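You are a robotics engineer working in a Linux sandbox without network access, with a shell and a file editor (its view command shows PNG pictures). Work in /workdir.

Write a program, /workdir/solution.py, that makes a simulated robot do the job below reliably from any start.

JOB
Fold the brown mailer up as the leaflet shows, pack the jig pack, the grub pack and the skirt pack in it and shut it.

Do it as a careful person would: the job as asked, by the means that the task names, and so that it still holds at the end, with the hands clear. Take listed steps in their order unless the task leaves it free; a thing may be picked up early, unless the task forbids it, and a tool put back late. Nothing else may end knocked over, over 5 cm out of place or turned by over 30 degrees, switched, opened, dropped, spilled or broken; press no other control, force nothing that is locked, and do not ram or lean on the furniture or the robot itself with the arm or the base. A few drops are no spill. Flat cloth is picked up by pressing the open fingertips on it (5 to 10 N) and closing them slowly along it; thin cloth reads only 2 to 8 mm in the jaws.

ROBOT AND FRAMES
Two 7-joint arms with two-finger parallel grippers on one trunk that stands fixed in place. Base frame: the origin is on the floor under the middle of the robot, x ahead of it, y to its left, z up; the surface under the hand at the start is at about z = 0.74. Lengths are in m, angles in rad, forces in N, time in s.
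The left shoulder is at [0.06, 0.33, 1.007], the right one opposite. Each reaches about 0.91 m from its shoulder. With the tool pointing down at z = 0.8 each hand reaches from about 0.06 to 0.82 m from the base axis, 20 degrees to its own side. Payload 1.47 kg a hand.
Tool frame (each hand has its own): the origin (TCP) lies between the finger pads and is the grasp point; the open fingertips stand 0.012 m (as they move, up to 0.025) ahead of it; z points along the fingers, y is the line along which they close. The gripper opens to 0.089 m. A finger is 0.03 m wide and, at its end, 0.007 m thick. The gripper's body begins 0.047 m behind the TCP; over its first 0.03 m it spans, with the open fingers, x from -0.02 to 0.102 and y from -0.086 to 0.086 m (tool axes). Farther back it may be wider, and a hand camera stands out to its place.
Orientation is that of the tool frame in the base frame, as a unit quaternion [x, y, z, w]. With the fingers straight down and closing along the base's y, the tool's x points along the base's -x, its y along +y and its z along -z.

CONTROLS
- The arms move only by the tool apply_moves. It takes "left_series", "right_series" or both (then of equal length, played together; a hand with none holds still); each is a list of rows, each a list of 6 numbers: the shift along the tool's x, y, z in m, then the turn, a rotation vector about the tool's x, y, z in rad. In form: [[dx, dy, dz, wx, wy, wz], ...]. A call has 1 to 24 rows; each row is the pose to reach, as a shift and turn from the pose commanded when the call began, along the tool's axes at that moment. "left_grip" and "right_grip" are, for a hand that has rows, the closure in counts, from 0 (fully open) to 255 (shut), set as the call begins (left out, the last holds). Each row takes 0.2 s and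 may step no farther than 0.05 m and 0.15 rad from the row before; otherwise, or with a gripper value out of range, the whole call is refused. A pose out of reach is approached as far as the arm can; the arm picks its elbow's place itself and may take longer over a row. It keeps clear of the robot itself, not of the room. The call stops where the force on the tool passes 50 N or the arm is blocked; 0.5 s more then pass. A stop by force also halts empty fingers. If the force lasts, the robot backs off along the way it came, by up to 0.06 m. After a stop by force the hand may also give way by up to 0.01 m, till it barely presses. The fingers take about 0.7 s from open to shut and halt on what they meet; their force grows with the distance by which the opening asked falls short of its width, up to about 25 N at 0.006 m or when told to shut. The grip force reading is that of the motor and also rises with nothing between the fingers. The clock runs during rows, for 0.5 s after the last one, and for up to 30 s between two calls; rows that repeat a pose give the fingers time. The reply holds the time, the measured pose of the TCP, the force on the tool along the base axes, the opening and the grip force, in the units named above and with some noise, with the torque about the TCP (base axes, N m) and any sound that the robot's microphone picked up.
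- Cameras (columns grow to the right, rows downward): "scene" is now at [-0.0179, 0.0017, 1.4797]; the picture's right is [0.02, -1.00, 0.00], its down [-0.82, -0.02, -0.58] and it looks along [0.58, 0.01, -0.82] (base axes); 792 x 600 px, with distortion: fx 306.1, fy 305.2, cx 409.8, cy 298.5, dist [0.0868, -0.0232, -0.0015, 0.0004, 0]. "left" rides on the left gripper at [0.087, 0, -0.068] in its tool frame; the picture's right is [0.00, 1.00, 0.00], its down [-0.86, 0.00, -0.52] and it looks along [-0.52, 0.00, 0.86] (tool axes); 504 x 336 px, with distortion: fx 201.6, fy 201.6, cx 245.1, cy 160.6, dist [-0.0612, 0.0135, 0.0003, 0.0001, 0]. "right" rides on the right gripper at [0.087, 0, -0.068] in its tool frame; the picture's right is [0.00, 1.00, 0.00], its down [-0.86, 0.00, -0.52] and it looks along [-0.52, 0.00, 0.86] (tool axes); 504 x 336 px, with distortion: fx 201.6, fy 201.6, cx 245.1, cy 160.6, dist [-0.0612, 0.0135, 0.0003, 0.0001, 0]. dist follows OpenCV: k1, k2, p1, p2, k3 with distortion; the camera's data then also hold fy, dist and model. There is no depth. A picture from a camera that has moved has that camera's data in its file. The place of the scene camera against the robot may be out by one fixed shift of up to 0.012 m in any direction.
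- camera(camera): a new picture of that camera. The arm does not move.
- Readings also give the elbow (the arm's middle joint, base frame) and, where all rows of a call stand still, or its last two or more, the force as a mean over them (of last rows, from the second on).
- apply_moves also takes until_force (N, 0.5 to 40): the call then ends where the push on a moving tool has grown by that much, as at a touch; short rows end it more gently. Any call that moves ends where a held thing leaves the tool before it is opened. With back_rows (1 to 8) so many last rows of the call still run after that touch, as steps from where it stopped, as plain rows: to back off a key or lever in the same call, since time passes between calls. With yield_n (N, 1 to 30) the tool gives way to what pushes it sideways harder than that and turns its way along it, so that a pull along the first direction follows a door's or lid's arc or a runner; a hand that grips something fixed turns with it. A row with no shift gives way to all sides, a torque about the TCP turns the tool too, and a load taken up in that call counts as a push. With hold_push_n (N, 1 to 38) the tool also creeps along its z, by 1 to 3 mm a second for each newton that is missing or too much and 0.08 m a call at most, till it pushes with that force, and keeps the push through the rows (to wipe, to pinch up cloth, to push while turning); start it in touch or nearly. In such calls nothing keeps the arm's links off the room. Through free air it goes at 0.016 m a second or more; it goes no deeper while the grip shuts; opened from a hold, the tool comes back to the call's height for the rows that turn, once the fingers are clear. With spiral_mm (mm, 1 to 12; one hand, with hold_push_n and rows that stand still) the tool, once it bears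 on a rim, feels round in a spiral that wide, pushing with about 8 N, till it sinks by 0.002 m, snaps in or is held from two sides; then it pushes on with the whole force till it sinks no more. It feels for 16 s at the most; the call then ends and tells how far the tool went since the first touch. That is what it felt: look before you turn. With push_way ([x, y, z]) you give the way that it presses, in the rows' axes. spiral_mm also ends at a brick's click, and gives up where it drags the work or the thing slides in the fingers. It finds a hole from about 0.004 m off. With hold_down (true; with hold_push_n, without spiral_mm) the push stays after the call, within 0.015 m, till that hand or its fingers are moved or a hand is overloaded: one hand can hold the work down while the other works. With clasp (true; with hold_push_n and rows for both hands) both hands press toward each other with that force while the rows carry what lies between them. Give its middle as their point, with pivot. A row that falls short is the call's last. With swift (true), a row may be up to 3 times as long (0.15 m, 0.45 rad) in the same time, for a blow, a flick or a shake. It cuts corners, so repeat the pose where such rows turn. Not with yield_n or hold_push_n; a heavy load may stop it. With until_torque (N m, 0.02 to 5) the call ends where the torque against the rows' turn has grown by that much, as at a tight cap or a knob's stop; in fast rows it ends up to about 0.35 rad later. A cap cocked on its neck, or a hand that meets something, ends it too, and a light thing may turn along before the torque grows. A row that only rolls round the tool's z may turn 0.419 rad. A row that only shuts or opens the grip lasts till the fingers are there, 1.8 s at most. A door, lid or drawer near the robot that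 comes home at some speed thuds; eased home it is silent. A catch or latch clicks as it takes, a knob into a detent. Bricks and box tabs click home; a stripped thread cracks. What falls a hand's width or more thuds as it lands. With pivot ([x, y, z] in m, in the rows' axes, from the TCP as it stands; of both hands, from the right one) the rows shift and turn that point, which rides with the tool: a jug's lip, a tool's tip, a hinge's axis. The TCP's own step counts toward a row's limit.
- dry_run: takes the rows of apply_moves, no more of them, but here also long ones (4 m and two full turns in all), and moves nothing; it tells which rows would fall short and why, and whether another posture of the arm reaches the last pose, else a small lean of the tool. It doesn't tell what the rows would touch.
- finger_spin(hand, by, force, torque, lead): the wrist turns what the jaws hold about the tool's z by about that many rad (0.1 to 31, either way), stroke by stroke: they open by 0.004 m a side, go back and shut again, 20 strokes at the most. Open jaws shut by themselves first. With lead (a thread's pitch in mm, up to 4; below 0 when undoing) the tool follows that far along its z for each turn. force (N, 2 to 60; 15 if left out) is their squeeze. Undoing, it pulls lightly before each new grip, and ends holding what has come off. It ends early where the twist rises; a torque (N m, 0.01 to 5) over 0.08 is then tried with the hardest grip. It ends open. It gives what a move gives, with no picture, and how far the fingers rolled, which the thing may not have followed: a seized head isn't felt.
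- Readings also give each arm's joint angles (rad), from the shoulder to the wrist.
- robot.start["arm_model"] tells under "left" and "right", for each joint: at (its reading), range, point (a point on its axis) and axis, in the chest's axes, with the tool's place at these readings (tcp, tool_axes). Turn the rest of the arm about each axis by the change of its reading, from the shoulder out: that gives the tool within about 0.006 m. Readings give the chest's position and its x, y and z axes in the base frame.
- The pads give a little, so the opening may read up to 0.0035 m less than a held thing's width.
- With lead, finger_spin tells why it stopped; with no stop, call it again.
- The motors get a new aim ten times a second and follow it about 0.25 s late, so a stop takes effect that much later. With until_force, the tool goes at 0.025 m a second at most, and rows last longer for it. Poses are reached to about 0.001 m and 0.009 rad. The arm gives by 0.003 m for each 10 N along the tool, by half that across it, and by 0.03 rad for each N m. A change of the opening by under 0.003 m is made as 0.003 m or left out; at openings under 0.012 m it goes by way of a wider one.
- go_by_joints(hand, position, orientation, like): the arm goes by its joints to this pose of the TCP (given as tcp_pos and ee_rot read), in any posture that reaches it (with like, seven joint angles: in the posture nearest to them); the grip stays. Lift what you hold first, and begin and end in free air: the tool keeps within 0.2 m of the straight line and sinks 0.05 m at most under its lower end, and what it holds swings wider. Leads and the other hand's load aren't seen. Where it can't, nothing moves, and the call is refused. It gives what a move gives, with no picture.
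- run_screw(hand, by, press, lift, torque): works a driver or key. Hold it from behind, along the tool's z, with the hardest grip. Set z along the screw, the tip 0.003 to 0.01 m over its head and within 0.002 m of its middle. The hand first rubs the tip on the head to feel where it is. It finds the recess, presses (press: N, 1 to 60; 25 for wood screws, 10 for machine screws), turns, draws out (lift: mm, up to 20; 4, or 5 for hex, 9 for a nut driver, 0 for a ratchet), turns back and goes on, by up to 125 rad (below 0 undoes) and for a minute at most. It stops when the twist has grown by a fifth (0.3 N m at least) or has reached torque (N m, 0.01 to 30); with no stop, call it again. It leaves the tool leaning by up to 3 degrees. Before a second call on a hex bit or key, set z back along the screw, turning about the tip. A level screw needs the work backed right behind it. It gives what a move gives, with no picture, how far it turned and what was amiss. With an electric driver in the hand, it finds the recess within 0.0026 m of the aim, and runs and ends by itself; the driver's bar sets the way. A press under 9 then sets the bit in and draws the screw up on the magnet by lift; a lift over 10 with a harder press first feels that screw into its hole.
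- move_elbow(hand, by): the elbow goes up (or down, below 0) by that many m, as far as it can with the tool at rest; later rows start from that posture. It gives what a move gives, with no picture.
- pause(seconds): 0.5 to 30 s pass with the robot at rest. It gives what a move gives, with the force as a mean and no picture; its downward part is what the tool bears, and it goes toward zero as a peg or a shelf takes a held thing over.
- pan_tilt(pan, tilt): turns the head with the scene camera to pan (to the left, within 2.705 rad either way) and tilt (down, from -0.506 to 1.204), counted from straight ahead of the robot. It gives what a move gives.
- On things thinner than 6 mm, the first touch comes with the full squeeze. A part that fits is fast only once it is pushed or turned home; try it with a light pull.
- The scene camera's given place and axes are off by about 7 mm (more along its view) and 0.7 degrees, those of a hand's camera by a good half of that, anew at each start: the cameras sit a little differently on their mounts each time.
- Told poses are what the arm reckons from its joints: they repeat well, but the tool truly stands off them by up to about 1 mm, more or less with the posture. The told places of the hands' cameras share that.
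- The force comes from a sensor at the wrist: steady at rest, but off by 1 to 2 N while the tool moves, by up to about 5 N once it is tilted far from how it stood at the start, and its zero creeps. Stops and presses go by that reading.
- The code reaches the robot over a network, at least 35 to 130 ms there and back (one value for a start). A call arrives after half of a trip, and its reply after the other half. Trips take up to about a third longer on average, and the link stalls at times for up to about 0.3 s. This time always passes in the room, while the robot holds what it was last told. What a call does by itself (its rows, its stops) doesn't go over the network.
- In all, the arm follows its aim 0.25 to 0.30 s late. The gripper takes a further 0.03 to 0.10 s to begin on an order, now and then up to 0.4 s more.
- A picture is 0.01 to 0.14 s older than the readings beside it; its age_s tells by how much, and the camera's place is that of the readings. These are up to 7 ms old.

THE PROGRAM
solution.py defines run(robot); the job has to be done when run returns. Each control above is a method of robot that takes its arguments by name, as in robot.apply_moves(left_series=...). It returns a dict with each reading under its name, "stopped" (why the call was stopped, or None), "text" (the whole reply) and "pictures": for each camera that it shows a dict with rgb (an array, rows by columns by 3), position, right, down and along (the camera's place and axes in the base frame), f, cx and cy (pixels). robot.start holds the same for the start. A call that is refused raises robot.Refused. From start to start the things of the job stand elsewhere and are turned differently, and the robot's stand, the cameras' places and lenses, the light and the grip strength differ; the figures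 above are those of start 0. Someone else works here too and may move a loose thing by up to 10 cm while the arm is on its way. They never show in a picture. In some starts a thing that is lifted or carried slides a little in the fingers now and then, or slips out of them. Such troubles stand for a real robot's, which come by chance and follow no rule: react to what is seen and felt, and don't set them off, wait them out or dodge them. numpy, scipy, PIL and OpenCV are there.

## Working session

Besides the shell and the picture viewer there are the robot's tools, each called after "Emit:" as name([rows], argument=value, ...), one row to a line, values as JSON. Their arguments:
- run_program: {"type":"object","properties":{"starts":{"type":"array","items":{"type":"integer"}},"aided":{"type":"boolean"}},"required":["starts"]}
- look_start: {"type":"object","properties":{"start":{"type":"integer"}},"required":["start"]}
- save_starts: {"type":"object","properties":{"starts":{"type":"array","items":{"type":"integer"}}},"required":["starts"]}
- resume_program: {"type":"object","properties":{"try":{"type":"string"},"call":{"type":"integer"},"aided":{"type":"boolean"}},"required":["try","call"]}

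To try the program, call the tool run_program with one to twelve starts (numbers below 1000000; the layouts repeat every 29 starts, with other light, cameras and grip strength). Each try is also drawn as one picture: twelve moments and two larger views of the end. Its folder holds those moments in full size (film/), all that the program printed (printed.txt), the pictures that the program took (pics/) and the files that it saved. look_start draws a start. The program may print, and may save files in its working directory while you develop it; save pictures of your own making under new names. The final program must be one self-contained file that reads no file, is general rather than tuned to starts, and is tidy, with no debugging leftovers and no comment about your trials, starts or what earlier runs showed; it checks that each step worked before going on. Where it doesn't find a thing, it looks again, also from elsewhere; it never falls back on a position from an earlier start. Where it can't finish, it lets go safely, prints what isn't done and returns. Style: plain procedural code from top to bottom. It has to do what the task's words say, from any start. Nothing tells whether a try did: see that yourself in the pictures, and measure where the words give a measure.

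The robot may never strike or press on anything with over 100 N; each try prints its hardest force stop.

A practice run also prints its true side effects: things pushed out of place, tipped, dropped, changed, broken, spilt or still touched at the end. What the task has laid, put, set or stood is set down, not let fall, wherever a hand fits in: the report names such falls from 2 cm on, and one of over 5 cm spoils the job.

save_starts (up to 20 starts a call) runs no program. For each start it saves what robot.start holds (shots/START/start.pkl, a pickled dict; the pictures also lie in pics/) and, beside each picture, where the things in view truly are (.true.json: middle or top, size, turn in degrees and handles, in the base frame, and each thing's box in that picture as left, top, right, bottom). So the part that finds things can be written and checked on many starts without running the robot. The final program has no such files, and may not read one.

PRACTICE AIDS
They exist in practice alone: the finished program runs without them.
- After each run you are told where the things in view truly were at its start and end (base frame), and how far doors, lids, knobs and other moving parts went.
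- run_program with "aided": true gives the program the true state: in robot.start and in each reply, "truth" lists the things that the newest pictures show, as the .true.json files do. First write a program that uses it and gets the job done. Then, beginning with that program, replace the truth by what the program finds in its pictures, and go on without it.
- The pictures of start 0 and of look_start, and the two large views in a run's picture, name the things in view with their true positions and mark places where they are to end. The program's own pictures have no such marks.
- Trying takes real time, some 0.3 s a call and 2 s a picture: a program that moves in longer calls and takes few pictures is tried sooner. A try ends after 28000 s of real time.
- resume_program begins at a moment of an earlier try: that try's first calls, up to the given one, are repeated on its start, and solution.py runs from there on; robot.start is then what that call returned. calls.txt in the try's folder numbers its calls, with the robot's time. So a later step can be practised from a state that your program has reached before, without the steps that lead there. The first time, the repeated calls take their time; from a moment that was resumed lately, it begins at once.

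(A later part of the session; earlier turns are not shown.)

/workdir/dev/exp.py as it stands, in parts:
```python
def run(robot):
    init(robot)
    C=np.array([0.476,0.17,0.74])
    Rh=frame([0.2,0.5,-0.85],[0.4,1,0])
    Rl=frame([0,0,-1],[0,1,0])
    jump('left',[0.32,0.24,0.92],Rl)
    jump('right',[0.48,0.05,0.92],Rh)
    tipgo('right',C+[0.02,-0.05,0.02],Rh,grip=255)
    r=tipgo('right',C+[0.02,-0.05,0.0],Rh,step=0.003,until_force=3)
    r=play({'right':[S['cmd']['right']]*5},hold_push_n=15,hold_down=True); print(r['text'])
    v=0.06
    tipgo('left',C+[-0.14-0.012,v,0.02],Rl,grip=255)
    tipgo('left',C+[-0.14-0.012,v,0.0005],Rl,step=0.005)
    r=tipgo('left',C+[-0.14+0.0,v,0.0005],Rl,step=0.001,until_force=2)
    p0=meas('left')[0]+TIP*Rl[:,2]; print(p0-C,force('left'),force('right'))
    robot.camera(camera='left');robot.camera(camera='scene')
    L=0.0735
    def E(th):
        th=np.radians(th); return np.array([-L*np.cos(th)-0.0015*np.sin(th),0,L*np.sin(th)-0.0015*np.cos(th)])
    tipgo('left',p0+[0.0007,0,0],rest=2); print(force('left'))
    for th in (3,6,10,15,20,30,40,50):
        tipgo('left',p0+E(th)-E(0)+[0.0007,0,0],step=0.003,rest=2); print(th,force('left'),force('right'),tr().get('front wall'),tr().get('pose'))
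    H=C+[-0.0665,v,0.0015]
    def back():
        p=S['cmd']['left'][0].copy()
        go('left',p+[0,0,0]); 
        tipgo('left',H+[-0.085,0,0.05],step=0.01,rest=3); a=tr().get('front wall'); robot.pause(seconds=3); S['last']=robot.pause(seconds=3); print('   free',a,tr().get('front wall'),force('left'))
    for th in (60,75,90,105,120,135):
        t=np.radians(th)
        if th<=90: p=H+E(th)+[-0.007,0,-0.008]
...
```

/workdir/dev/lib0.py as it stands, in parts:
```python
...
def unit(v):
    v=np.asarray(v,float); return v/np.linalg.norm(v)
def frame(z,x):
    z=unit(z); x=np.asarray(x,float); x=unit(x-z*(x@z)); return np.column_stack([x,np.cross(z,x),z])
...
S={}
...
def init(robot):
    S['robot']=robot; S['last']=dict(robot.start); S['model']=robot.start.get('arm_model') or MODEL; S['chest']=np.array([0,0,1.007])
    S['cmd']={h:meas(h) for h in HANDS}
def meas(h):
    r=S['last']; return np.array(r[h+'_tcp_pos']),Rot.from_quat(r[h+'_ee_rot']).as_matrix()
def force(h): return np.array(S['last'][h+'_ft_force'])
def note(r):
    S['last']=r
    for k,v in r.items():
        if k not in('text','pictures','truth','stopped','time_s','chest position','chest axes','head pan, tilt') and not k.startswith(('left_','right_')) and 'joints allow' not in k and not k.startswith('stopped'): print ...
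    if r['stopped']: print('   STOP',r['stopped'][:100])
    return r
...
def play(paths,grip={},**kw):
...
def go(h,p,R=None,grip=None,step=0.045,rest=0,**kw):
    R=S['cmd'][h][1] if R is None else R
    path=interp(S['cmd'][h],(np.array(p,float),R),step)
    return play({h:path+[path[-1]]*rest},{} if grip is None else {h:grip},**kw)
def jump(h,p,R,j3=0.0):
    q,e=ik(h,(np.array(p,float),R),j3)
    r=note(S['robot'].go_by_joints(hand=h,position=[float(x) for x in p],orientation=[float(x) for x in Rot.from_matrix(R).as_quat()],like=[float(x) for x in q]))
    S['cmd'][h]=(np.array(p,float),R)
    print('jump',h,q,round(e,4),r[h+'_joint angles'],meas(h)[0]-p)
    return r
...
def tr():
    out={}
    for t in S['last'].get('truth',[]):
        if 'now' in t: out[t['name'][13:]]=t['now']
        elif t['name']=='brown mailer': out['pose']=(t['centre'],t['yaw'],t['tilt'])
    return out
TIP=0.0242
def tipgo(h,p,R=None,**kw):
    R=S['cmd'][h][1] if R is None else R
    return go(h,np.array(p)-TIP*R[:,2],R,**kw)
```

Emit:
run_program(starts=[1], aided=true)

```text
start 1: the program ran to its end; ended at 110 s after 47 calls; force stops 0; side effects: lure box is still touched; picture: runs/006_start1/film.png
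truly, at the start (base frame, m): brown mailer middle [0.476, 0.17, 0.741], turned -90.0 degrees; jig pack middle [0.393, -0.323, 0.76], turned -45.0 degrees; brown mailer inside top [0.48, 0.17, 0.743], turned -90.0 degrees; grub pack middle [0.446, -0.263, 0.76], turned -42.0 degrees; skirt pack middle [0.499, -0.204, 0.76], turned -38.0 degrees; order board middle [0.446, -0.263, 0.746], turned -42.0 degrees; brown mailer front wall middle [0.373, 0.17, 0.741], turned to 0.0 degrees (shut 90.0, open 0.0); brown mailer right front ear middle [0.374, 0.035, 0.741], turned to -0.0 degrees (shut 90.0, open 0.0); brown mailer left front ear middle [0.374, 0.305, 0.741], turned to -0.0 degrees (shut 90.0, open 0.0); brown mailer back wall middle [0.579, 0.17, 0.741], turned to -0.0 degrees (shut 90.0, open 0.0); brown mailer right outer wall middle [0.476, 0.025, 0.741], turned to 0.0 degrees (shut 90.0, open 0.0); brown mailer left outer wall middle [0.476, 0.315, 0.741], turned to 0.0 degrees (shut 90.0, open 0.0); brown mailer right inner wall middle [0.476, -0.054, 0.741], turned to 0.0 degrees (shut 90.0, open 0.0); brown mailer right wall top middle [0.476, -0.015, 0.741], turned to 0.0 degrees (shut 90.0, open 0.0); brown mailer left wall top middle [0.476, 0.355, 0.741], turned to 0.0 degrees (shut 90.0, open 0.0); brown mailer right back ear middle [0.578, 0.035, 0.741], turned to 0.0 degrees (shut 90.0, open 0.0)
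truly, at the end (base frame, m): brown mailer middle [0.48, 0.175, 0.741], turned -90.0 degrees; jig pack middle [0.393, -0.323, 0.76], turned -45.0 degrees; brown mailer inside top [0.484, 0.175, 0.743], turned -90.0 degrees; grub pack middle [0.446, -0.263, 0.76], turned -42.0 degrees; skirt pack middle [0.499, -0.204, 0.76], turned -38.0 degrees; brown mailer right outer wall middle [0.48, 0.03, 0.741], turned to 0.0 degrees (shut 90.0, open 0.0); brown mailer front wall middle [0.377, 0.175, 0.742], turned to 0.0 degrees (shut 90.0, open 0.0); brown mailer back wall middle [0.583, 0.176, 0.741], turned to 0.0 degrees (shut 90.0, open 0.0); brown mailer right back ear middle [0.581, 0.04, 0.742], turned to 0.0 degrees (shut 90.0, open 0.0); brown mailer left front ear middle [0.378, 0.311, 0.742], turned to -0.0 degrees (shut 90.0, open 0.0); brown mailer right wall top middle [0.48, -0.009, 0.742], turned to -0.0 degrees (shut 90.0, open 0.0); brown mailer right front ear middle [0.378, 0.04, 0.742], turned to 0.0 degrees (shut 90.0, open 0.0); brown mailer right inner wall middle [0.48, -0.049, 0.742], turned to -0.0 degrees (shut 90.0, open 0.0); brown mailer left outer wall middle [0.479, 0.32, 0.741], turned to 0.0 degrees (shut 90.0, open 0.0); brown mailer lid middle [0.684, 0.176, 0.742], turned to -0.0 degrees (shut 90.0, open 0.0); brown mailer right lid wing middle [0.685, 0.051, 0.742], turned to 0.0 degrees (shut 90.0, open 0.0)
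truly, parts that move: brown mailer front wall turns from 90 (shut) to 0 (open) degrees: 0 at the start, 0 to 0 on the way, 0 at the end; brown mailer right front ear turns from 90 (shut) to 0 (open) degrees: -0 at the start, -0 to -0 on the way, 0 at the end; brown mailer left front ear turns from 90 (shut) to 0 (open) degrees: -0 at the start, -0 to -0 on the way, -0 at the end; brown mailer back wall turns from 90 (shut) to 0 (open) degrees: -0 at the start, -0 to -0 on the way, 0 at the end; brown mailer right outer wall turns from 90 (shut) to 0 (open) degrees: 0 at the start, 0 to 0 on the way, 0 at the end; brown mailer left outer wall turns from 90 (shut) to 0 (open) degrees: 0 at the start, 0 to 0 on the way, 0 at the end; brown mailer right inner wall turns from 90 (shut) to 0 (open) degrees: 0 at the start, 0 to 0 on the way, -0 at the end; brown mailer right wall top turns from 90 (shut) to 0 (open) degrees: 0 at the start, 0 to 0 on the way, -0 at the end
79, 0.134, 0.031, 2.201, 0.714, 0.384, -1.087] [-0.0001  0.0002 -0.0004]
   STOP stopped in row 6 (right hand): the force on the tool changed by as much as was asked; the commanded 
time_s: 13.4
left_tcp_pos: [0.3197, 0.2397, 0.9197]
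left_ee_rot: [0.707, 0.707, -0.001, 0.001]
left_ft_force: [-0.4, 0.5, 0.0]
left_mean force: [-0.4, 0.31, -0.12]
left_ft_torque: [-0.06, -0.05, 0.01]
left_width: 0.0887
left_grasp_force: 0.1
left_joint angles: [0.342, -0.651, -0.01, 2.749, -0.005, 1.044, 1.908]
left_elbow: [-0.0679, 0.3758, 1.272]
right_tcp_pos: [0.4945, 0.1125, 0.7709]
right_ee_rot: [0.795, 0.537, 0.233, -0.156]
right_ft_force: [-2.6, -3.8, 12.6]
right_mean force: [-2.25, -3.27, 10.5]
right_still pressing with: 15
right_ft_torque: [-0.09, 0.04, -0.02]
right_width: 0.0
right_grasp_force: 21.9
right_joint angles: [0.595, 0.62, 0.267, 1.97, 1.002, 0.075, -1.398]
right_elbow: [0.2269, -0.1999, 1.2162]
right joints allow a turn about the tool's z of: [4.712, -3.491]
chest position: [-0.0002, -0.0001, 1.0071]
chest axes: [[1.0, 0.0, 0.0003], [0.0, 1.0, 0.0001], [-0.0003, -0.0001, 1.0]]
head pan, tilt: [-0.079, 0.998]
   STOP stopped in row 11 (left hand): the force on the tool changed by as much as was asked; the commanded 
[-0.1442  0.0597  0.0003] [0.3 0.4 0.3] [-2.  -3.7 14. ]
[0.  0.3 0. ]
3 [ 0.3  0.5 -0.1] [-1.8 -3.6 13.9] 0.0 ([0.479, 0.175, 0.741], -90.0, 0)
6 [ 0.   0.3 -0.7] [-1.8 -3.5 13.9] 0.0 ([0.479, 0.175, 0.741], -90.0, 0)
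10 [-0.3  0.2  0.1] [-2.  -3.8 14.2] 0.0 ([0.479, 0.175, 0.741], -90.0, 0)
15 [ 0.2  0.3 -0.3] [-1.9 -3.9 14.1] 0.0 ([0.479, 0.175, 0.741], -90.0, 0)
20 [ 0.   0.3 -0.1] [-2.  -3.8 14.2] 0.0 ([0.479, 0.175, 0.741], -90.0, 0)
30 [ 0.   0.3 -0.2] [-1.9 -3.7 14.2] 0.0 ([0.479, 0.175, 0.741], -90.0, 0)
40 [0.  0.3 0. ] [-1.9 -3.8 14.2] 0.0 ([0.479, 0.175, 0.741], -90.0, 0)
50 [-0.1  0.1 -0.2] [-1.8 -3.7 14.1] 0.0 ([0.479, 0.175, 0.741], -90.0, 0)
60 [ 0.2  0.2 -0.2] [-1.7 -3.6 14.1] 0.0 ([0.479, 0.175, 0.741], -90.0, 0)
75 [0.1 0.1 0. ] [-1.7 -3.6 14. ] 0.0 ([0.479, 0.175, 0.741], -90.0, 0)
   free 0.0 0.0 [0.  0.4 0.2]
90 [-0.1  0.3 -0.1] [-1.8 -3.7 14.3] 0.0 ([0.479, 0.175, 0.741], -90.0, 0)
   free 0.0 0.0 [0.2 0.  0.1]
105 [-0.2  0.4  0.3] [-2.6 -4.4 15.8] 0.0 ([0.479, 0.175, 0.741], -90.0, 0)
   free 0.0 0.0 [-0.2  0.3  0.2]
120 [0.1 0.1 0.1] [-1.9 -3.  15.3] 0.0 ([0.479, 0.175, 0.741], -90.0, 0)
   free 0.0 0.0 [-0.2  0.4  0. ]
135 [0.1 0.  0.1] [-1.7 -2.7 15.4] 0.0 ([0.479, 0.175, 0.741], -90.0, 0)
   free 0.0 0.0 [0.  0.3 0.2]
```

```bash
cd /workdir; python3 - <<'EOF'
s=open('dev/exp.py').read()
s=s.replace("""    r=play({'right':[S['cmd']['right']]*5},hold_push_n=15,hold_down=True); print(r['text'])
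""","""    go('right',S['cmd']['right'][0]+[0,0,-0.005],step=0.002,rest=2); print('hold',force('right'),meas('right')[0]-S['cmd']['right'][0])
""")
s=s.replace("""    tipgo('left',p0+[0.0007,0,0],rest=2); print(force('left'))
""","""    for k in range(8):
        p0=p0+[0.0005,0,0]; tipgo('left',p0,rest=3); print(p0-C,meas('left')[0]-S['cmd']['left'][0],force('left'),tr().get('pose'))
        if force('left')[0]<-3: break
""").replace("+[0.0007,0,0],step",",step")
open('dev/exp.py','w').write(s)
EOF
cat dev/lib0.py dev/exp.py > solution.py
```

```text
(no output)
```

Emit:
run_program(starts=[1], aided=true)

```text
start 1: the program ran to its end; ended at 120 s after 54 calls; force stops 0; side effects: lure box is still touched; picture: runs/007_start1/film.png
truly, at the start (base frame, m): brown mailer middle [0.476, 0.17, 0.741], turned -90.0 degrees; jig pack middle [0.393, -0.323, 0.76], turned -45.0 degrees; brown mailer inside top [0.48, 0.17, 0.743], turned -90.0 degrees; grub pack middle [0.446, -0.263, 0.76], turned -42.0 degrees; skirt pack middle [0.499, -0.204, 0.76], turned -38.0 degrees; order board middle [0.446, -0.263, 0.746], turned -42.0 degrees; brown mailer front wall middle [0.373, 0.17, 0.741], turned to 0.0 degrees (shut 90.0, open 0.0); brown mailer right front ear middle [0.374, 0.035, 0.741], turned to -0.0 degrees (shut 90.0, open 0.0); brown mailer left front ear middle [0.374, 0.305, 0.741], turned to -0.0 degrees (shut 90.0, open 0.0); brown mailer back wall middle [0.579, 0.17, 0.741], turned to -0.0 degrees (shut 90.0, open 0.0); brown mailer right outer wall middle [0.476, 0.025, 0.741], turned to 0.0 degrees (shut 90.0, open 0.0); brown mailer left outer wall middle [0.476, 0.315, 0.741], turned to 0.0 degrees (shut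 90.0, open 0.0); brown mailer right inner wall middle [0.476, -0.054, 0.741], turned to 0.0 degrees (shut 90.0, open 0.0); brown mailer right wall top middle [0.476, -0.015, 0.741], turned to 0.0 degrees (shut 90.0, open 0.0); brown mailer left wall top middle [0.476, 0.355, 0.741], turned to 0.0 degrees (shut 90.0, open 0.0); brown mailer right back ear middle [0.578, 0.035, 0.741], turned to 0.0 degrees (shut 90.0, open 0.0)
truly, at the end (base frame, m): brown mailer middle [0.48, 0.171, 0.741], turned -90.0 degrees; jig pack middle [0.393, -0.323, 0.76], turned -45.0 degrees; brown mailer inside top [0.484, 0.171, 0.743], turned -90.0 degrees; grub pack middle [0.446, -0.263, 0.76], turned -42.0 degrees; skirt pack middle [0.499, -0.204, 0.76], turned -38.0 degrees; brown mailer right outer wall middle [0.479, 0.026, 0.741], turned to 0.0 degrees (shut 90.0, open 0.0); brown mailer front wall middle [0.377, 0.172, 0.742], turned to 0.0 degrees (shut 90.0, open 0.0); brown mailer back wall middle [0.583, 0.171, 0.741], turned to 0.0 degrees (shut 90.0, open 0.0); brown mailer left front ear middle [0.379, 0.307, 0.742], turned to 0.0 degrees (shut 90.0, open 0.0); brown mailer right back ear middle [0.581, 0.036, 0.741], turned to 0.0 degrees (shut 90.0, open 0.0); brown mailer right wall top middle [0.479, -0.013, 0.741], turned to -0.0 degrees (shut 90.0, open 0.0); brown mailer right front ear middle [0.377, 0.037, 0.742], turned to -0.0 degrees (shut 90.0, open 0.0); brown mailer right inner wall middle [0.478, -0.053, 0.741], turned to 0.0 degrees (shut 90.0, open 0.0); brown mailer left outer wall middle [0.481, 0.316, 0.741], turned to 0.0 degrees (shut 90.0, open 0.0); brown mailer lid middle [0.685, 0.17, 0.741], turned to -0.0 degrees (shut 90.0, open 0.0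); brown mailer right lid wing middle [0.684, 0.045, 0.741], turned to 0.0 degrees (shut 90.0, open 0.0)
truly, parts that move: brown mailer front wall turns from 90 (shut) to 0 (open) degrees: 0 at the start, 0 to 0 on the way, 0 at the end; brown mailer right front ear turns from 90 (shut) to 0 (open) degrees: -0 at the start, -0 to -0 on the way, -0 at the end; brown mailer left front ear turns from 90 (shut) to 0 (open) degrees: -0 at the start, -0 to -0 on the way, 0 at the end; brown mailer back wall turns from 90 (shut) to 0 (open) degrees: -0 at the start, -0 to -0 on the way, 0 at the end; brown mailer right outer wall turns from 90 (shut) to 0 (open) degrees: 0 at the start, 0 to 0 on the way, 0 at the end; brown mailer left outer wall turns from 90 (shut) to 0 (open) degrees: 0 at the start, 0 to 0 on the way, 0 at the end; brown mailer right inner wall turns from 90 (shut) to 0 (open) degrees: 0 at the start, 0 to 0 on the way, 0 at the end; brown mailer right wall top turns from 90 (shut) to 0 (open) degrees: 0 at the start, 0 to 0 on the way, -0 at the end
-0.0004 -0.0004 -0.0003]
jump right [ 0.7096  0.1319  0.      2.2016  0.7191  0.3855 -1.0966] 0.0001 [0.679, 0.134, 0.031, 2.201, 0.714, 0.384, -1.087] [-0.0001  0.0002 -0.0004]
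   STOP stopped in row 6 (right hand): the force on the tool changed by as much as was asked; the commanded 
hold [-2.5 -2.3  7.8] [0.     0.0004 0.0047]
   STOP stopped in row 9 (left hand): the force on the tool changed by as much as was asked; the commanded p
[-0.146   0.0593  0.0003] [-0.2  0.3 -0.1] [-0.4 -0.2  1. ]
[-0.1455  0.0593  0.0003] [-0.0007  0.     -0.0001] [-0.2  0.3 -0.1] ([0.476, 0.171, 0.741], -90.0, 0)
[-0.145   0.0593  0.0003] [-0.0002  0.0001 -0.0003] [-0.4  0.5  0. ] ([0.477, 0.171, 0.741], -90.0, 0)
[-0.1445  0.0593  0.0003] [ 0.0003  0.     -0.0002] [-0.7  0.6  0.1] ([0.478, 0.171, 0.741], -90.0, 0)
[-0.144   0.0593  0.0003] [-0.0002  0.     -0.0002] [-0.7  0.5  0.2] ([0.478, 0.171, 0.741], -90.0, 0)
[-0.1435  0.0593  0.0003] [ 0.0003 -0.0001 -0.0001] [-0.2  0.6 -0.2] ([0.479, 0.171, 0.741], -90.0, 0)
[-0.143   0.0593  0.0003] [-0.0002 -0.0001 -0.0002] [-0.1  0.4 -0.3] ([0.479, 0.171, 0.741], -90.0, 0)
[-0.1425  0.0593  0.0003] [ 0.0001  0.0009 -0.0002] [-0.6  0.5 -0.3] ([0.479, 0.171, 0.741], -90.0, 0)
[-0.142   0.0593  0.0003] [-0.0004  0.0009 -0.0002] [-0.5  0.4 -0.4] ([0.479, 0.171, 0.741], -90.0, 0)
3 [-0.2  0.5 -0.1] [-0.1  0.2  1. ] 0.0 ([0.479, 0.171, 0.741], -90.0, 0)
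6 [0.  0.3 0.1] [0.  0.  1.1] 0.0 ([0.479, 0.171, 0.741], -90.0, 0)
10 [ 0.   0.4 -0.1] [ 0.  -0.1  1. ] 0.0 ([0.479, 0.171, 0.741], -90.0, 0)
15 [0.  0.4 0.1] [0. 0. 1.] 0.0 ([0.479, 0.171, 0.741], -90.0, 0)
20 [ 0.5  0.3 -0.2] [-0.1  0.   1. ] 0.0 ([0.479, 0.171, 0.741], -90.0, 0)
30 [-0.3  0.4 -0.1] [-0.1 -0.1  1. ] 0.0 ([0.479, 0.171, 0.741], -90.0, 0)
40 [0.2 0.1 0.1] [-0.2  0.1  1. ] 0.0 ([0.479, 0.171, 0.741], -90.0, 0)
50 [ 0.1  0.3 -0.5] [0.  0.  1.1] 0.0 ([0.479, 0.171, 0.741], -90.0, 0)
60 [0.4 0.1 0.2] [-0.3 -0.1  1.1] 0.0 ([0.479, 0.171, 0.741], -90.0, 0)
75 [0.2 0.2 0. ] [-0.4  0.3  1.1] 0.0 ([0.48, 0.171, 0.741], -90.0, 0)
   free 0.0 0.0 [0.  0.  0.1]
90 [-0.2  0.6  0.3] [-0.1 -0.2  1.3] 0.0 ([0.48, 0.171, 0.741], -90.0, 0)
   free 0.0 0.0 [-0.1  0.1  0.2]
105 [-0.7  0.1  0.1] [-0.1 -0.2  1.1] 0.0 ([0.48, 0.171, 0.741], -90.0, 0)
   free 0.0 0.0 [-0.1  0.1 -0.2]
120 [-0.2  0.1  0.3] [-0.2 -0.2  1.3] 0.0 ([0.48, 0.171, 0.741], -90.0, 0)
   free 0.0 0.0 [-0.3  0.1  0.2]
135 [0.2 0.2 0.3] [-0.4 -0.1  1.3] 0.0 ([0.48, 0.171, 0.741], -90.0, 0)
   free 0.0 0.0 [0.4 0.1 0.1]
```

```bash
cd /workdir; python3 - <<'EOF'
s=open('dev/exp.py').read()
s=s.replace("""    go('right',S['cmd']['right'][0]+[0,0,-0.005],step=0.002,rest=2); print('hold',force('right'),meas('right')[0]-S['cmd']['right'][0])
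""","""    r=play({'right':[S['cmd']['right']]*8},hold_push_n=15,hold_down=True,push_way=[float(x) for x in Rh.T@[0,0,-1]]); print('hold',force('right'))
""")
open('dev/exp.py','w').write(s)
EOF
cat dev/lib0.py dev/exp.py > solution.py
```

```text
(no output)
```

Emit:
run_program(starts=[1], aided=true)

```text
start 1: the program ran to its end; ended at 119 s after 54 calls; force stops 0; side effects: lure box is still touched; picture: runs/008_start1/film.png
truly, at the start (base frame, m): brown mailer middle [0.476, 0.17, 0.741], turned -90.0 degrees; jig pack middle [0.393, -0.323, 0.76], turned -45.0 degrees; brown mailer inside top [0.48, 0.17, 0.743], turned -90.0 degrees; grub pack middle [0.446, -0.263, 0.76], turned -42.0 degrees; skirt pack middle [0.499, -0.204, 0.76], turned -38.0 degrees; order board middle [0.446, -0.263, 0.746], turned -42.0 degrees; brown mailer front wall middle [0.373, 0.17, 0.741], turned to 0.0 degrees (shut 90.0, open 0.0); brown mailer right front ear middle [0.374, 0.035, 0.741], turned to -0.0 degrees (shut 90.0, open 0.0); brown mailer left front ear middle [0.374, 0.305, 0.741], turned to -0.0 degrees (shut 90.0, open 0.0); brown mailer back wall middle [0.579, 0.17, 0.741], turned to -0.0 degrees (shut 90.0, open 0.0); brown mailer right outer wall middle [0.476, 0.025, 0.741], turned to 0.0 degrees (shut 90.0, open 0.0); brown mailer left outer wall middle [0.476, 0.315, 0.741], turned to 0.0 degrees (shut 90.0, open 0.0); brown mailer right inner wall middle [0.476, -0.054, 0.741], turned to 0.0 degrees (shut 90.0, open 0.0); brown mailer right wall top middle [0.476, -0.015, 0.741], turned to 0.0 degrees (shut 90.0, open 0.0); brown mailer left wall top middle [0.476, 0.355, 0.741], turned to 0.0 degrees (shut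 90.0, open 0.0); brown mailer right back ear middle [0.578, 0.035, 0.741], turned to 0.0 degrees (shut 90.0, open 0.0)
truly, at the end (base frame, m): brown mailer middle [0.478, 0.172, 0.741], turned -90.0 degrees; jig pack middle [0.393, -0.323, 0.76], turned -45.0 degrees; brown mailer inside top [0.482, 0.172, 0.743], turned -90.0 degrees; grub pack middle [0.446, -0.263, 0.76], turned -42.0 degrees; skirt pack middle [0.499, -0.204, 0.76], turned -38.0 degrees; brown mailer right outer wall middle [0.478, 0.027, 0.741], turned to 0.0 degrees (shut 90.0, open 0.0); brown mailer front wall middle [0.375, 0.172, 0.742], turned to 0.0 degrees (shut 90.0, open 0.0); brown mailer back wall middle [0.581, 0.172, 0.741], turned to 0.0 degrees (shut 90.0, open 0.0); brown mailer right back ear middle [0.579, 0.037, 0.742], turned to 0.0 degrees (shut 90.0, open 0.0); brown mailer left front ear middle [0.376, 0.307, 0.742], turned to -0.0 degrees (shut 90.0, open 0.0); brown mailer right wall top middle [0.478, -0.013, 0.742], turned to -0.0 degrees (shut 90.0, open 0.0); brown mailer right front ear middle [0.376, 0.037, 0.742], turned to 0.0 degrees (shut 90.0, open 0.0); brown mailer right inner wall middle [0.478, -0.052, 0.742], turned to -0.0 degrees (shut 90.0, open 0.0); brown mailer left outer wall middle [0.477, 0.317, 0.741], turned to 0.0 degrees (shut 90.0, open 0.0); brown mailer lid middle [0.682, 0.172, 0.742], turned to -0.0 degrees (shut 90.0, open 0.0); brown mailer right lid wing middle [0.683, 0.048, 0.741], turned to 0.0 degrees (shut 90.0, open 0.0)
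truly, parts that move: brown mailer front wall turns from 90 (shut) to 0 (open) degrees: 0 at the start, 0 to 0.1 on the way, 0 at the end; brown mailer right front ear turns from 90 (shut) to 0 (open) degrees: -0 at the start, -0 to -0 on the way, 0 at the end; brown mailer left front ear turns from 90 (shut) to 0 (open) degrees: -0 at the start, -0 to -0 on the way, -0 at the end; brown mailer back wall turns from 90 (shut) to 0 (open) degrees: -0 at the start, -0 to -0 on the way, 0 at the end; brown mailer right outer wall turns from 90 (shut) to 0 (open) degrees: 0 at the start, 0 to 0 on the way, 0 at the end; brown mailer left outer wall turns from 90 (shut) to 0 (open) degrees: 0 at the start, 0 to 0 on the way, 0 at the end; brown mailer right inner wall turns from 90 (shut) to 0 (open) degrees: 0 at the start, 0 to 0 on the way, -0 at the end; brown mailer right wall top turns from 90 (shut) to 0 (open) degrees: 0 at the start, 0 to 0 on the way, -0 at the end
44, 1.909] [-0.0004 -0.0004 -0.0003]
jump right [ 0.7096  0.1319  0.      2.2016  0.7191  0.3855 -1.0966] 0.0001 [0.679, 0.134, 0.031, 2.201, 0.714, 0.384, -1.087] [-0.0001  0.0002 -0.0004]
   STOP stopped in row 6 (right hand): the force on the tool changed by as much as was asked; the commanded 
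hold [-3.4 -3.  13.9]
   STOP stopped in row 3 (left hand): the force on the tool changed by as much as was asked; the commanded p
[-0.1523  0.0591  0.0002] [0.2 0.4 0. ] [-4.2 -3.6 15.6]
[-0.1518  0.0591  0.0002] [0.0005 0.0006 0.0002] [ 0.3  0.2 -0.1] ([0.477, 0.171, 0.741], -90.0, 0)
[-0.1513  0.0591  0.0002] [-0.      0.0006  0.0002] [ 0.2  0.3 -0.1] ([0.477, 0.171, 0.741], -90.0, 0)
[-0.1508  0.0591  0.0002] [0.0004 0.0007 0.0003] [ 0.3  0.2 -0.2] ([0.477, 0.171, 0.741], -90.0, 0)
[-0.1503  0.0591  0.0002] [-0.      0.0007  0.0003] [ 0.4  0.1 -0.2] ([0.477, 0.171, 0.741], -90.0, 0)
[-0.1498  0.0591  0.0002] [-0.0001  0.0007  0.0006] [ 0.1  0.3 -0.2] ([0.477, 0.171, 0.741], -90.0, 0)
[-0.1493  0.0591  0.0002] [0.0006 0.0005 0.0006] [ 0.1  0.3 -0.4] ([0.477, 0.171, 0.741], -90.0, 0)
[-0.1488  0.0591  0.0002] [0.0001 0.0005 0.0007] [ 0.1  0.3 -0.2] ([0.477, 0.171, 0.741], -90.0, 0)
[-0.1483  0.0591  0.0002] [ 0.0002  0.0003 -0.0001] [0.1 0.3 0.2] ([0.477, 0.171, 0.741], -90.0, 0)
3 [-0.3  0.5 -0.3] [-3.5 -3.  15.3] 0.1 ([0.477, 0.171, 0.741], -90.0, 0)
6 [-0.1  0.  -0.2] [-3.5 -3.1 15.2] 0.1 ([0.477, 0.171, 0.741], -90.0, 0)
10 [ 0.   0.1 -0.3] [-3.4 -3.  15.2] 0.1 ([0.477, 0.171, 0.741], -90.0, 0)
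15 [-0.1  0.2 -0.4] [-3.2 -2.9 15.2] 0.1 ([0.477, 0.171, 0.741], -90.0, 0)
20 [ 0.3  0.7 -0.1] [-3.3 -2.8 15.1] 0.1 ([0.477, 0.171, 0.741], -90.0, 0)
30 [-0.2  0.4  0. ] [-3.2 -2.8 15.1] 0.1 ([0.477, 0.171, 0.741], -90.0, 0)
40 [-0.2  0.5 -0.2] [-3.1 -2.6 15.1] 0.1 ([0.477, 0.171, 0.741], -90.0, 0)
50 [0.2 0.2 0.1] [-3.1 -2.7 15.1] 0.1 ([0.477, 0.172, 0.741], -90.0, 0)
60 [-0.2  0.2  0.1] [-3.2 -2.6 15.1] 0.1 ([0.477, 0.172, 0.741], -90.0, 0)
75 [-0.4  0.3  0. ] [-3.  -2.6 15. ] 0.1 ([0.477, 0.172, 0.741], -90.0, 0)
   free 0.1 0.1 [0.  0.2 0. ]
90 [ 0.1  0.2 -0.2] [-2.8 -2.4 15. ] 0.1 ([0.477, 0.172, 0.741], -90.0, 0)
   free 0.1 0.0 [0.  0.3 0.1]
105 [-0.2  0.3  0.3] [-2.6 -2.2 14.8] 0.0 ([0.477, 0.172, 0.741], -90.0, 0)
   free 0.0 0.0 [-0.1  0.6  0.3]
120 [-0.2  0.1 -0.2] [-2.3 -2.  14.9] 0.0 ([0.477, 0.172, 0.741], -90.0, 0)
   free 0.0 0.0 [0.  0.6 0.3]
135 [-0.3  0.   0.1] [-2.3 -1.7 14.8] 0.0 ([0.477, 0.172, 0.741], -90.0, 0)
   free 0.0 0.0 [-0.2  0.  -0.1]
```

```bash
cd /workdir; python3 - <<'EOF'
s=open('dev/exp.py').read()
s=s.replace("""    r=tipgo('left',C+[-0.14+0.0,v,0.0005],Rl,step=0.001,until_force=2)
    p0=meas('left')[0]+TIP*Rl[:,2]; print(p0-C,force('left'),force('right'))
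""","""    p0=C+[-0.1475,v,0.0005]
""").replace("range(8):","range(12):").replace("p0+[0.0005,0,0]","p0+[0.0007,0,0]")
s=s.replace("print(th,force('left'),force('right'),tr().get('front wall'),tr().get('pose'))","print(th,S['last'].get('left_mean force'),tr().get('front wall'))")
s=s.replace("print(p0-C,meas('left')[0]-S['cmd']['left'][0],force('left'),tr().get('pose'))","print(p0-C,force('left'))")
open('dev/exp.py','w').write(s)
EOF
cat dev/lib0.py dev/exp.py > solution.py
```

```text
(no output)
```

Emit:
run_program(starts=[1], aided=true)

```text
start 1: the program ran to its end; ended at 116 s after 52 calls; force stops 0; side effects: lure box is still touched; picture: runs/009_start1/film.png
truly, at the start (base frame, m): brown mailer middle [0.476, 0.17, 0.741], turned -90.0 degrees; jig pack middle [0.393, -0.323, 0.76], turned -45.0 degrees; brown mailer inside top [0.48, 0.17, 0.743], turned -90.0 degrees; grub pack middle [0.446, -0.263, 0.76], turned -42.0 degrees; skirt pack middle [0.499, -0.204, 0.76], turned -38.0 degrees; order board middle [0.446, -0.263, 0.746], turned -42.0 degrees; brown mailer front wall middle [0.373, 0.17, 0.741], turned to 0.0 degrees (shut 90.0, open 0.0); brown mailer right front ear middle [0.374, 0.035, 0.741], turned to -0.0 degrees (shut 90.0, open 0.0); brown mailer left front ear middle [0.374, 0.305, 0.741], turned to -0.0 degrees (shut 90.0, open 0.0); brown mailer back wall middle [0.579, 0.17, 0.741], turned to -0.0 degrees (shut 90.0, open 0.0); brown mailer right outer wall middle [0.476, 0.025, 0.741], turned to 0.0 degrees (shut 90.0, open 0.0); brown mailer left outer wall middle [0.476, 0.315, 0.741], turned to 0.0 degrees (shut 90.0, open 0.0); brown mailer right inner wall middle [0.476, -0.054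, 0.741], turned to 0.0 degrees (shut 90.0, open 0.0); brown mailer right wall top middle [0.476, -0.015, 0.741], turned to 0.0 degrees (shut 90.0, open 0.0); brown mailer left wall top middle [0.476, 0.355, 0.741], turned to 0.0 degrees (shut 90.0, open 0.0); brown mailer right back ear middle [0.578, 0.035, 0.741], turned to 0.0 degrees (shut 90.0, open 0.0)
truly, at the end (base frame, m): brown mailer middle [0.478, 0.172, 0.741], turned -90.0 degrees; jig pack middle [0.393, -0.323, 0.76], turned -45.0 degrees; brown mailer inside top [0.482, 0.172, 0.743], turned -90.0 degrees; grub pack middle [0.446, -0.263, 0.76], turned -42.0 degrees; skirt pack middle [0.499, -0.204, 0.76], turned -38.0 degrees; brown mailer right outer wall middle [0.478, 0.027, 0.741], turned to 0.0 degrees (shut 90.0, open 0.0); brown mailer front wall middle [0.376, 0.172, 0.742], turned to 0.8 degrees (shut 90.0, open 0.0); brown mailer back wall middle [0.581, 0.172, 0.741], turned to 0.0 degrees (shut 90.0, open 0.0); brown mailer right back ear middle [0.58, 0.037, 0.742], turned to 0.0 degrees (shut 90.0, open 0.0); brown mailer left front ear middle [0.377, 0.307, 0.742], turned to -0.0 degrees (shut 90.0, open 0.0); brown mailer right wall top middle [0.478, -0.013, 0.742], turned to -0.0 degrees (shut 90.0, open 0.0); brown mailer right front ear middle [0.376, 0.037, 0.742], turned to -0.0 degrees (shut 90.0, open 0.0); brown mailer right inner wall middle [0.478, -0.052, 0.742], turned to -0.0 degrees (shut 90.0, open 0.0); brown mailer left outer wall middle [0.479, 0.317, 0.741], turned to 0.0 degrees (shut 90.0, open 0.0); brown mailer lid middle [0.683, 0.171, 0.742], turned to -0.0 degrees (shut 90.0, open 0.0); brown mailer right lid wing middle [0.683, 0.047, 0.741], turned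 to 0.0 degrees (shut 90.0, open 0.0)
truly, parts that move: brown mailer front wall turns from 90 (shut) to 0 (open) degrees: 0 at the start, 0 to 0.9 on the way, 0.8 at the end; brown mailer right front ear turns from 90 (shut) to 0 (open) degrees: -0 at the start, -0 to -0 on the way, -0 at the end; brown mailer left front ear turns from 90 (shut) to 0 (open) degrees: -0 at the start, -0 to -0 on the way, -0 at the end; brown mailer back wall turns from 90 (shut) to 0 (open) degrees: -0 at the start, -0 to -0 on the way, 0 at the end; brown mailer right outer wall turns from 90 (shut) to 0 (open) degrees: 0 at the start, 0 to 0 on the way, 0 at the end; brown mailer left outer wall turns from 90 (shut) to 0 (open) degrees: 0 at the start, 0 to 0 on the way, 0 at the end; brown mailer right inner wall turns from 90 (shut) to 0 (open) degrees: 0 at the start, 0 to 0 on the way, -0 at the end; brown mailer right wall top turns from 90 (shut) to 0 (open) degrees: 0 at the start, 0 to 0 on the way, -0 at the end
jump left [ 0.3332 -0.6517  0.      2.7489  0.0001  1.0444  1.9039] 0.0 [0.342, -0.653, -0.009, 2.749, -0.005, 1.044, 1.909] [-0.0004 -0.0004 -0.0003]
jump right [ 0.7096  0.1319  0.      2.2016  0.7191  0.3855 -1.0966] 0.0001 [0.679, 0.134, 0.031, 2.201, 0.714, 0.384, -1.087] [-0.0001  0.0002 -0.0004]
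   STOP stopped in row 6 (right hand): the force on the tool changed by as much as was asked; the commanded 
hold [-3.4 -3.  13.9]
[-0.1468  0.06    0.0005] [ 0.1  0.4 -0.3]
[-0.1461  0.06    0.0005] [ 0.2  0.2 -0.1]
[-0.1454  0.06    0.0005] [ 0.   0.  -0.4]
[-0.1447  0.06    0.0005] [-1.4  0.9 -0.4]
[-0.144   0.06    0.0005] [-2.5  1.4 -0.3]
[-0.1433  0.06    0.0005] [-2.5  1.3 -0.3]
[-0.1426  0.06    0.0005] [-3.1  1.6  0.3]
3 [-0.8, 0.56, -0.42] 0.9
6 [0.18, 0.48, -0.26] 0.9
10 [-0.36, 0.17, -0.35] 0.9
15 [0.05, 0.38, -0.2] 0.9
20 [-0.09, 0.41, -0.09] 0.9
30 [-0.36, 0.44, -0.16] 0.8
40 [0.03, 0.28, -0.21] 0.8
50 [-0.2, 0.24, 0.04] 0.8
60 [0.35, 0.23, -0.02] 0.8
75 [-0.15, 0.23, -0.27] 0.8
   free 0.8 0.8 [ 0.   0.3 -0.1]
90 [-0.12, 0.42, -0.1] 0.8
   free 0.8 0.8 [-0.1  0.3  0. ]
105 [-0.12, 0.05, -0.23] 0.8
   free 0.8 0.8 [-0.3  0.2  0.3]
120 [-0.27, -0.17, 0.14] 0.8
   free 0.8 0.8 [ 0.   0.4 -0.2]
135 [-0.04, 0.04, 0.2] 0.8
   free 0.8 0.8 [0. 0. 0.]
```

```bash
cd /workdir; cat > dev/exp.py <<'EOF'
def mf(h): return np.array(S['last'].get(h+'_mean force',force(h)))
def run(robot):
    init(robot)
    C=np.array([0.476,0.17,0.74])
    Rh=frame([0.0,0.55,-0.85],[0,1,0])
    Rl=frame([0,-0.0,-1],[0,1,0])
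    jump('left',[0.32,0.24,0.92],Rl)
    jump('right',[0.5,0.1,0.92],Rh)
    v=0.04
    tipgo('right',C+[0.04,v,0.03],Rh,grip=255)
    r=tipgo('right',C+[0.04,v,0.0],Rh,step=0.003,until_force=4)
    r=play({'right':[S['cmd']['right']]*8},hold_push_n=30,hold_down=True,push_way=[float(x) for x in Rh.T@[0,0,-1]]); print('hold',force('right'))
    L=0.0735
    def E(th):
        th=np.radians(th); return np.array([-L*np.cos(th)-0.0015*np.sin(th),0,L*np.sin(th)-0.0015*np.cos(th)])
    for F in (5,8,12,16):
        tipgo('left',C+[-0.14-0.012,v,0.02],Rl,grip=255)
        tipgo('left',C+[-0.14-0.012,v,0.0003],Rl,step=0.005)
        p0=C+[-0.1465,v,0.0003]
        for k in range(14):
            p0=p0+[0.0007,0,0]; tipgo('left',p0,rest=2)
            if mf('left')[0]<-F: break
        print(F,p0-C,mf('left'),tr().get('pose'))
        for th in (1,2,3,5,8):
            tipgo('left',p0+E(th)-E(0),step=0.003,rest=2); print('  ',th,mf('left'),tr().get('front wall'))
        if tr()['front wall']>6: break
    for th in (15,20,30,40,50):
        tipgo('left',p0+E(th)-E(0),step=0.003,rest=2); print(th,mf('left'),tr().get('front wall'))
    H=C+[-0.0665,v,0.0015]
    def back():
        tipgo('left',H+[-0.085,0,0.05],step=0.01,rest=3); a=tr().get('front wall'); S['last']=robot.pause(seconds=6); print('   free',a,tr().get('front wall'),force('left'))
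    for th in (60,75,90,105,120):
        t=np.radians(th)
        if th<=90: p=H+E(th)+[-0.007,0,-0.008]
        else: p=H+0.06*np.array([-np.cos(t),0,np.sin(t)])+[-0.0075,0,0]
        tipgo('left',p,step=0.008,rest=3); print(th,mf('left'),tr().get('front wall'))
        if th>=75: back()
    robot.camera(camera='left');robot.camera(camera='scene')
EOF
cat dev/lib0.py dev/exp.py > solution.py
```

```text
(no output)
```

Emit:
run_program(starts=[1], aided=true)

```text
start 1: the program ran to its end; ended at 183 s after 109 calls; force stops 1, the hardest at 50 N; side effects: lure box is still touched; picture: runs/010_start1/film.png
truly, at the start (base frame, m): brown mailer middle [0.476, 0.17, 0.741], turned -90.0 degrees; jig pack middle [0.393, -0.323, 0.76], turned -45.0 degrees; brown mailer inside top [0.48, 0.17, 0.743], turned -90.0 degrees; grub pack middle [0.446, -0.263, 0.76], turned -42.0 degrees; skirt pack middle [0.499, -0.204, 0.76], turned -38.0 degrees; order board middle [0.446, -0.263, 0.746], turned -42.0 degrees; brown mailer front wall middle [0.373, 0.17, 0.741], turned to 0.0 degrees (shut 90.0, open 0.0); brown mailer right front ear middle [0.374, 0.035, 0.741], turned to -0.0 degrees (shut 90.0, open 0.0); brown mailer left front ear middle [0.374, 0.305, 0.741], turned to -0.0 degrees (shut 90.0, open 0.0); brown mailer back wall middle [0.579, 0.17, 0.741], turned to -0.0 degrees (shut 90.0, open 0.0); brown mailer right outer wall middle [0.476, 0.025, 0.741], turned to 0.0 degrees (shut 90.0, open 0.0); brown mailer left outer wall middle [0.476, 0.315, 0.741], turned to 0.0 degrees (shut 90.0, open 0.0); brown mailer right inner wall middle [0.476, -0.054, 0.741], turned to 0.0 degrees (shut 90.0, open 0.0); brown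 mailer right wall top middle [0.476, -0.015, 0.741], turned to 0.0 degrees (shut 90.0, open 0.0); brown mailer left wall top middle [0.476, 0.355, 0.741], turned to 0.0 degrees (shut 90.0, open 0.0); brown mailer right back ear middle [0.578, 0.035, 0.741], turned to 0.0 degrees (shut 90.0, open 0.0)
truly, at the end (base frame, m): brown mailer middle [0.485, 0.174, 0.741], turned -90.0 degrees; jig pack middle [0.393, -0.323, 0.76], turned -45.0 degrees; brown mailer inside top [0.489, 0.174, 0.743], turned -90.0 degrees; grub pack middle [0.446, -0.263, 0.76], turned -42.0 degrees; skirt pack middle [0.499, -0.204, 0.76], turned -38.0 degrees; brown mailer back wall middle [0.588, 0.173, 0.741], turned to 0.0 degrees (shut 90.0, open 0.0); brown mailer front wall middle [0.382, 0.174, 0.742], turned to 0.9 degrees (shut 90.0, open 0.0); brown mailer left outer wall middle [0.485, 0.319, 0.741], turned to 0.0 degrees (shut 90.0, open 0.0); brown mailer left back ear middle [0.587, 0.308, 0.741], turned to 0.0 degrees (shut 90.0, open 0.0); brown mailer left front ear middle [0.384, 0.309, 0.742], turned to -0.0 degrees (shut 90.0, open 0.0); brown mailer left wall top middle [0.485, 0.358, 0.742], turned to -0.0 degrees (shut 90.0, open 0.0); brown mailer lid middle [0.689, 0.173, 0.741], turned to -0.0 degrees (shut 90.0, open 0.0); brown mailer right outer wall middle [0.484, 0.029, 0.741], turned to 0.0 degrees (shut 90.0, open 0.0); brown mailer right back ear middle [0.586, 0.038, 0.741], turned to 0.0 degrees (shut 90.0, open 0.0); brown mailer right front ear middle [0.383, 0.039, 0.742], turned to -0.0 degrees (shut 90.0, open 0.0); brown mailer left lid wing middle [0.69, 0.298, 0.741], turned to 0.0 degrees (shut 90.0, open 0.0)
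truly, parts that move: brown mailer front wall turns from 90 (shut) to 0 (open) degrees: 0 at the start, 0 to 1.2 on the way, 0.9 at the end; brown mailer right front ear turns from 90 (shut) to 0 (open) degrees: -0 at the start, -0 to -0 on the way, -0 at the end; brown mailer left front ear turns from 90 (shut) to 0 (open) degrees: -0 at the start, -0 to -0 on the way, -0 at the end; brown mailer back wall turns from 90 (shut) to 0 (open) degrees: -0 at the start, -0 to -0 on the way, 0 at the end; brown mailer right outer wall turns from 90 (shut) to 0 (open) degrees: 0 at the start, 0 to 0 on the way, 0 at the end; brown mailer left outer wall turns from 90 (shut) to 0 (open) degrees: 0 at the start, 0 to 0 on the way, 0 at the end; brown mailer right inner wall turns from 90 (shut) to 0 (open) degrees: 0 at the start, 0 to 0 on the way, 0 at the end; brown mailer right wall top turns from 90 (shut) to 0 (open) degrees: 0 at the start, 0 to 0 on the way, -0 at the end
: 1, the hardest at 50 N
   2 [-0.25 -0.01  0.12] 1.0
   NOTE stops so far : 1, the hardest at 50 N
   3 [-0.2   0.27  0.3 ] 1.0
   NOTE stops so far : 1, the hardest at 50 N
   5 [-0.42  0.19  0.09] 1.0
   NOTE stops so far : 1, the hardest at 50 N
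   8 [-0.01  0.4   0.02] 1.0
   NOTE stops so far : 1, the hardest at 50 N
   NOTE stops so far : 1, the hardest at 50 N
   NOTE stops so far : 1, the hardest at 50 N
   NOTE stops so far : 1, the hardest at 50 N
   NOTE stops so far : 1, the hardest at 50 N
   NOTE stops so far : 1, the hardest at 50 N
   NOTE stops so far : 1, the hardest at 50 N
   NOTE stops so far : 1, the hardest at 50 N
   NOTE stops so far : 1, the hardest at 50 N
   NOTE stops so far : 1, the hardest at 50 N
   NOTE stops so far : 1, the hardest at 50 N
   NOTE stops so far : 1, the hardest at 50 N
   NOTE stops so far : 1, the hardest at 50 N
   NOTE stops so far : 1, the hardest at 50 N
   NOTE stops so far : 1, the hardest at 50 N
   NOTE stops so far : 1, the hardest at 50 N
16 [-0.1367  0.04    0.0003] [0.41 0.29 0.05] ([0.485, 0.174, 0.741], -90.0, 0)
   NOTE stops so far : 1, the hardest at 50 N
   1 [-1.2   0.62 -0.3 ] 1.2
   NOTE stops so far : 1, the hardest at 50 N
   2 [-0.57  0.17  0.06] 1.0
   NOTE stops so far : 1, the hardest at 50 N
   3 [-0.21  0.25  0.06] 0.9
   NOTE stops so far : 1, the hardest at 50 N
   5 [-0.28  0.19  0.3 ] 0.9
   NOTE stops so far : 1, the hardest at 50 N
   8 [0.02 0.4  0.24] 0.9
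   NOTE stops so far : 1, the hardest at 50 N
15 [-0.13  0.35  0.31] 0.9
   NOTE stops so far : 1, the hardest at 50 N
20 [-0.27  0.59  0.32] 0.9
   NOTE stops so far : 1, the hardest at 50 N
30 [-0.17  0.21  0.36] 0.9
   NOTE stops so far : 1, the hardest at 50 N
40 [-0.04  0.36  0.06] 0.9
   NOTE stops so far : 1, the hardest at 50 N
50 [0.07 0.19 0.16] 0.9
   NOTE stops so far : 1, the hardest at 50 N
60 [-0.09  0.03  0.13] 0.9
   NOTE stops so far : 1, the hardest at 50 N
75 [-0.07  0.24  0.37] 0.9
   NOTE stops so far : 1, the hardest at 50 N
   free 0.9 0.9 [0.1 0.4 0.2]
   NOTE stops so far : 1, the hardest at 50 N
90 [-0.28  0.19  0.29] 0.9
   NOTE stops so far : 1, the hardest at 50 N
   free 0.9 0.9 [0.  0.3 0.5]
   NOTE stops so far : 1, the hardest at 50 N
105 [0.08 0.54 0.15] 0.9
   NOTE stops so far : 1, the hardest at 50 N
   free 0.9 0.9 [0.1 0.2 0.3]
   NOTE stops so far : 1, the hardest at 50 N
120 [-0.01  0.45  0.28] 0.9
   NOTE stops so far : 1, the hardest at 50 N
   free 0.9 0.9 [-0.2  0.   0.1]
```

```bash
cd /workdir; sed -i "s/not k.startswith('stopped')/not k.startswith('stop')/" dev/lib0.py; grep -v "stops so far" runs/010_start1/printed.txt | head -28
```

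```text
jump left [ 0.3332 -0.6517  0.      2.7489  0.0001  1.0444  1.9039] 0.0 [0.342, -0.653, -0.009, 2.749, -0.005, 1.044, 1.909] [-0.0004 -0.0004 -0.0003]
jump right [ 0.6673  0.3301  0.      1.8905  0.7425  0.6833 -1.4357] 0.0 [0.682, 0.333, -0.017, 1.885, 0.745, 0.693, -1.433] [0.0004 0.     0.0004]
   STOP stopped in row 10 (right hand): the force on the tool changed by as much as was asked; the commanded
   STOP stopped in row 6 (right hand): the force on the tool passed its limit at 50 N (the readings are from
hold [-0.8 -0.7  2.6]
5 [-0.1367  0.04    0.0003] [-2.89 -0.47  4.49] ([0.484, 0.173, 0.741], -90.0, 0)
   1 [ 0.08 -1.07  2.03] -0.0
   2 [-0.03  0.62  0.47] -0.0
   3 [0.2  0.49 0.31] -0.0
   5 [ 0.13  0.47 -0.01] -0.0
   8 [ 0.25  0.18 -0.16] 0.0
8 [-0.1367  0.04    0.0003] [-2.06 -0.13  2.89] ([0.485, 0.174, 0.741], -90.0, 0)
   1 [-0.05  0.66  2.57] -0.0
   2 [ 0.13  0.04 -0.1 ] -0.0
   3 [-0.15  0.12 -0.23] -0.0
   5 [-0.23  0.18  0.04] -0.0
   8 [-0.33  0.22  0.22] -0.0
12 [-0.1367  0.04    0.0003] [-1.07 -0.05  0.02] ([0.485, 0.174, 0.741], -90.0, 0)
   1 [-2.28  0.33 -0.24] 0.6
   2 [-0.25 -0.01  0.12] 1.0
   3 [-0.2   0.27  0.3 ] 1.0
   5 [-0.42  0.19  0.09] 1.0
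   8 [-0.01  0.4   0.02] 1.0
16 [-0.1367  0.04    0.0003] [0.41 0.29 0.05] ([0.485, 0.174, 0.741], -90.0, 0)
   1 [-1.2   0.62 -0.3 ] 1.2
   2 [-0.57  0.17  0.06] 1.0
   3 [-0.21  0.25  0.06] 0.9
   5 [-0.28  0.19  0.3 ] 0.9
```

```bash
cd /workdir; cat >> dev/lib0.py <<'EOF'
def mf(h): return np.array(S['last'].get(h+'_mean force',force(h)))
def press(h,F,d=(0,0,-1),k=2500.,mx=0.02,f0=0):
    d=unit(d); tot=0
    for i in range(10):
        f=-(mf(h)-f0)@d
        if f>F*0.88 or tot>=mx: break
        s=min(0.004,(F-f)/k); tot+=s
        go(h,S['cmd'][h][0]+d*s,step=0.002,rest=2)
    return tot
EOF
python3 - <<'EOF'
s=open('dev/exp.py').read()
s=s.replace("""    r=play({'right':[S['cmd']['right']]*8},hold_push_n=30,hold_down=True,push_way=[float(x) for x in Rh.T@[0,0,-1]]); print('hold',force('right'))
""","""    print('hold',press('right',25),force('right'))
""").replace("for F in (5,8,12,16)","for F in (4,7,10)").replace("print(F,p0-C,mf('left'),tr().get('pose'))","print(F,p0-C,mf('left'),mf('right'),tr().get('pose'))")
open('dev/exp.py','w').write(s)
EOF
cat dev/lib0.py dev/exp.py > solution.py
```

```text
(no output)
```

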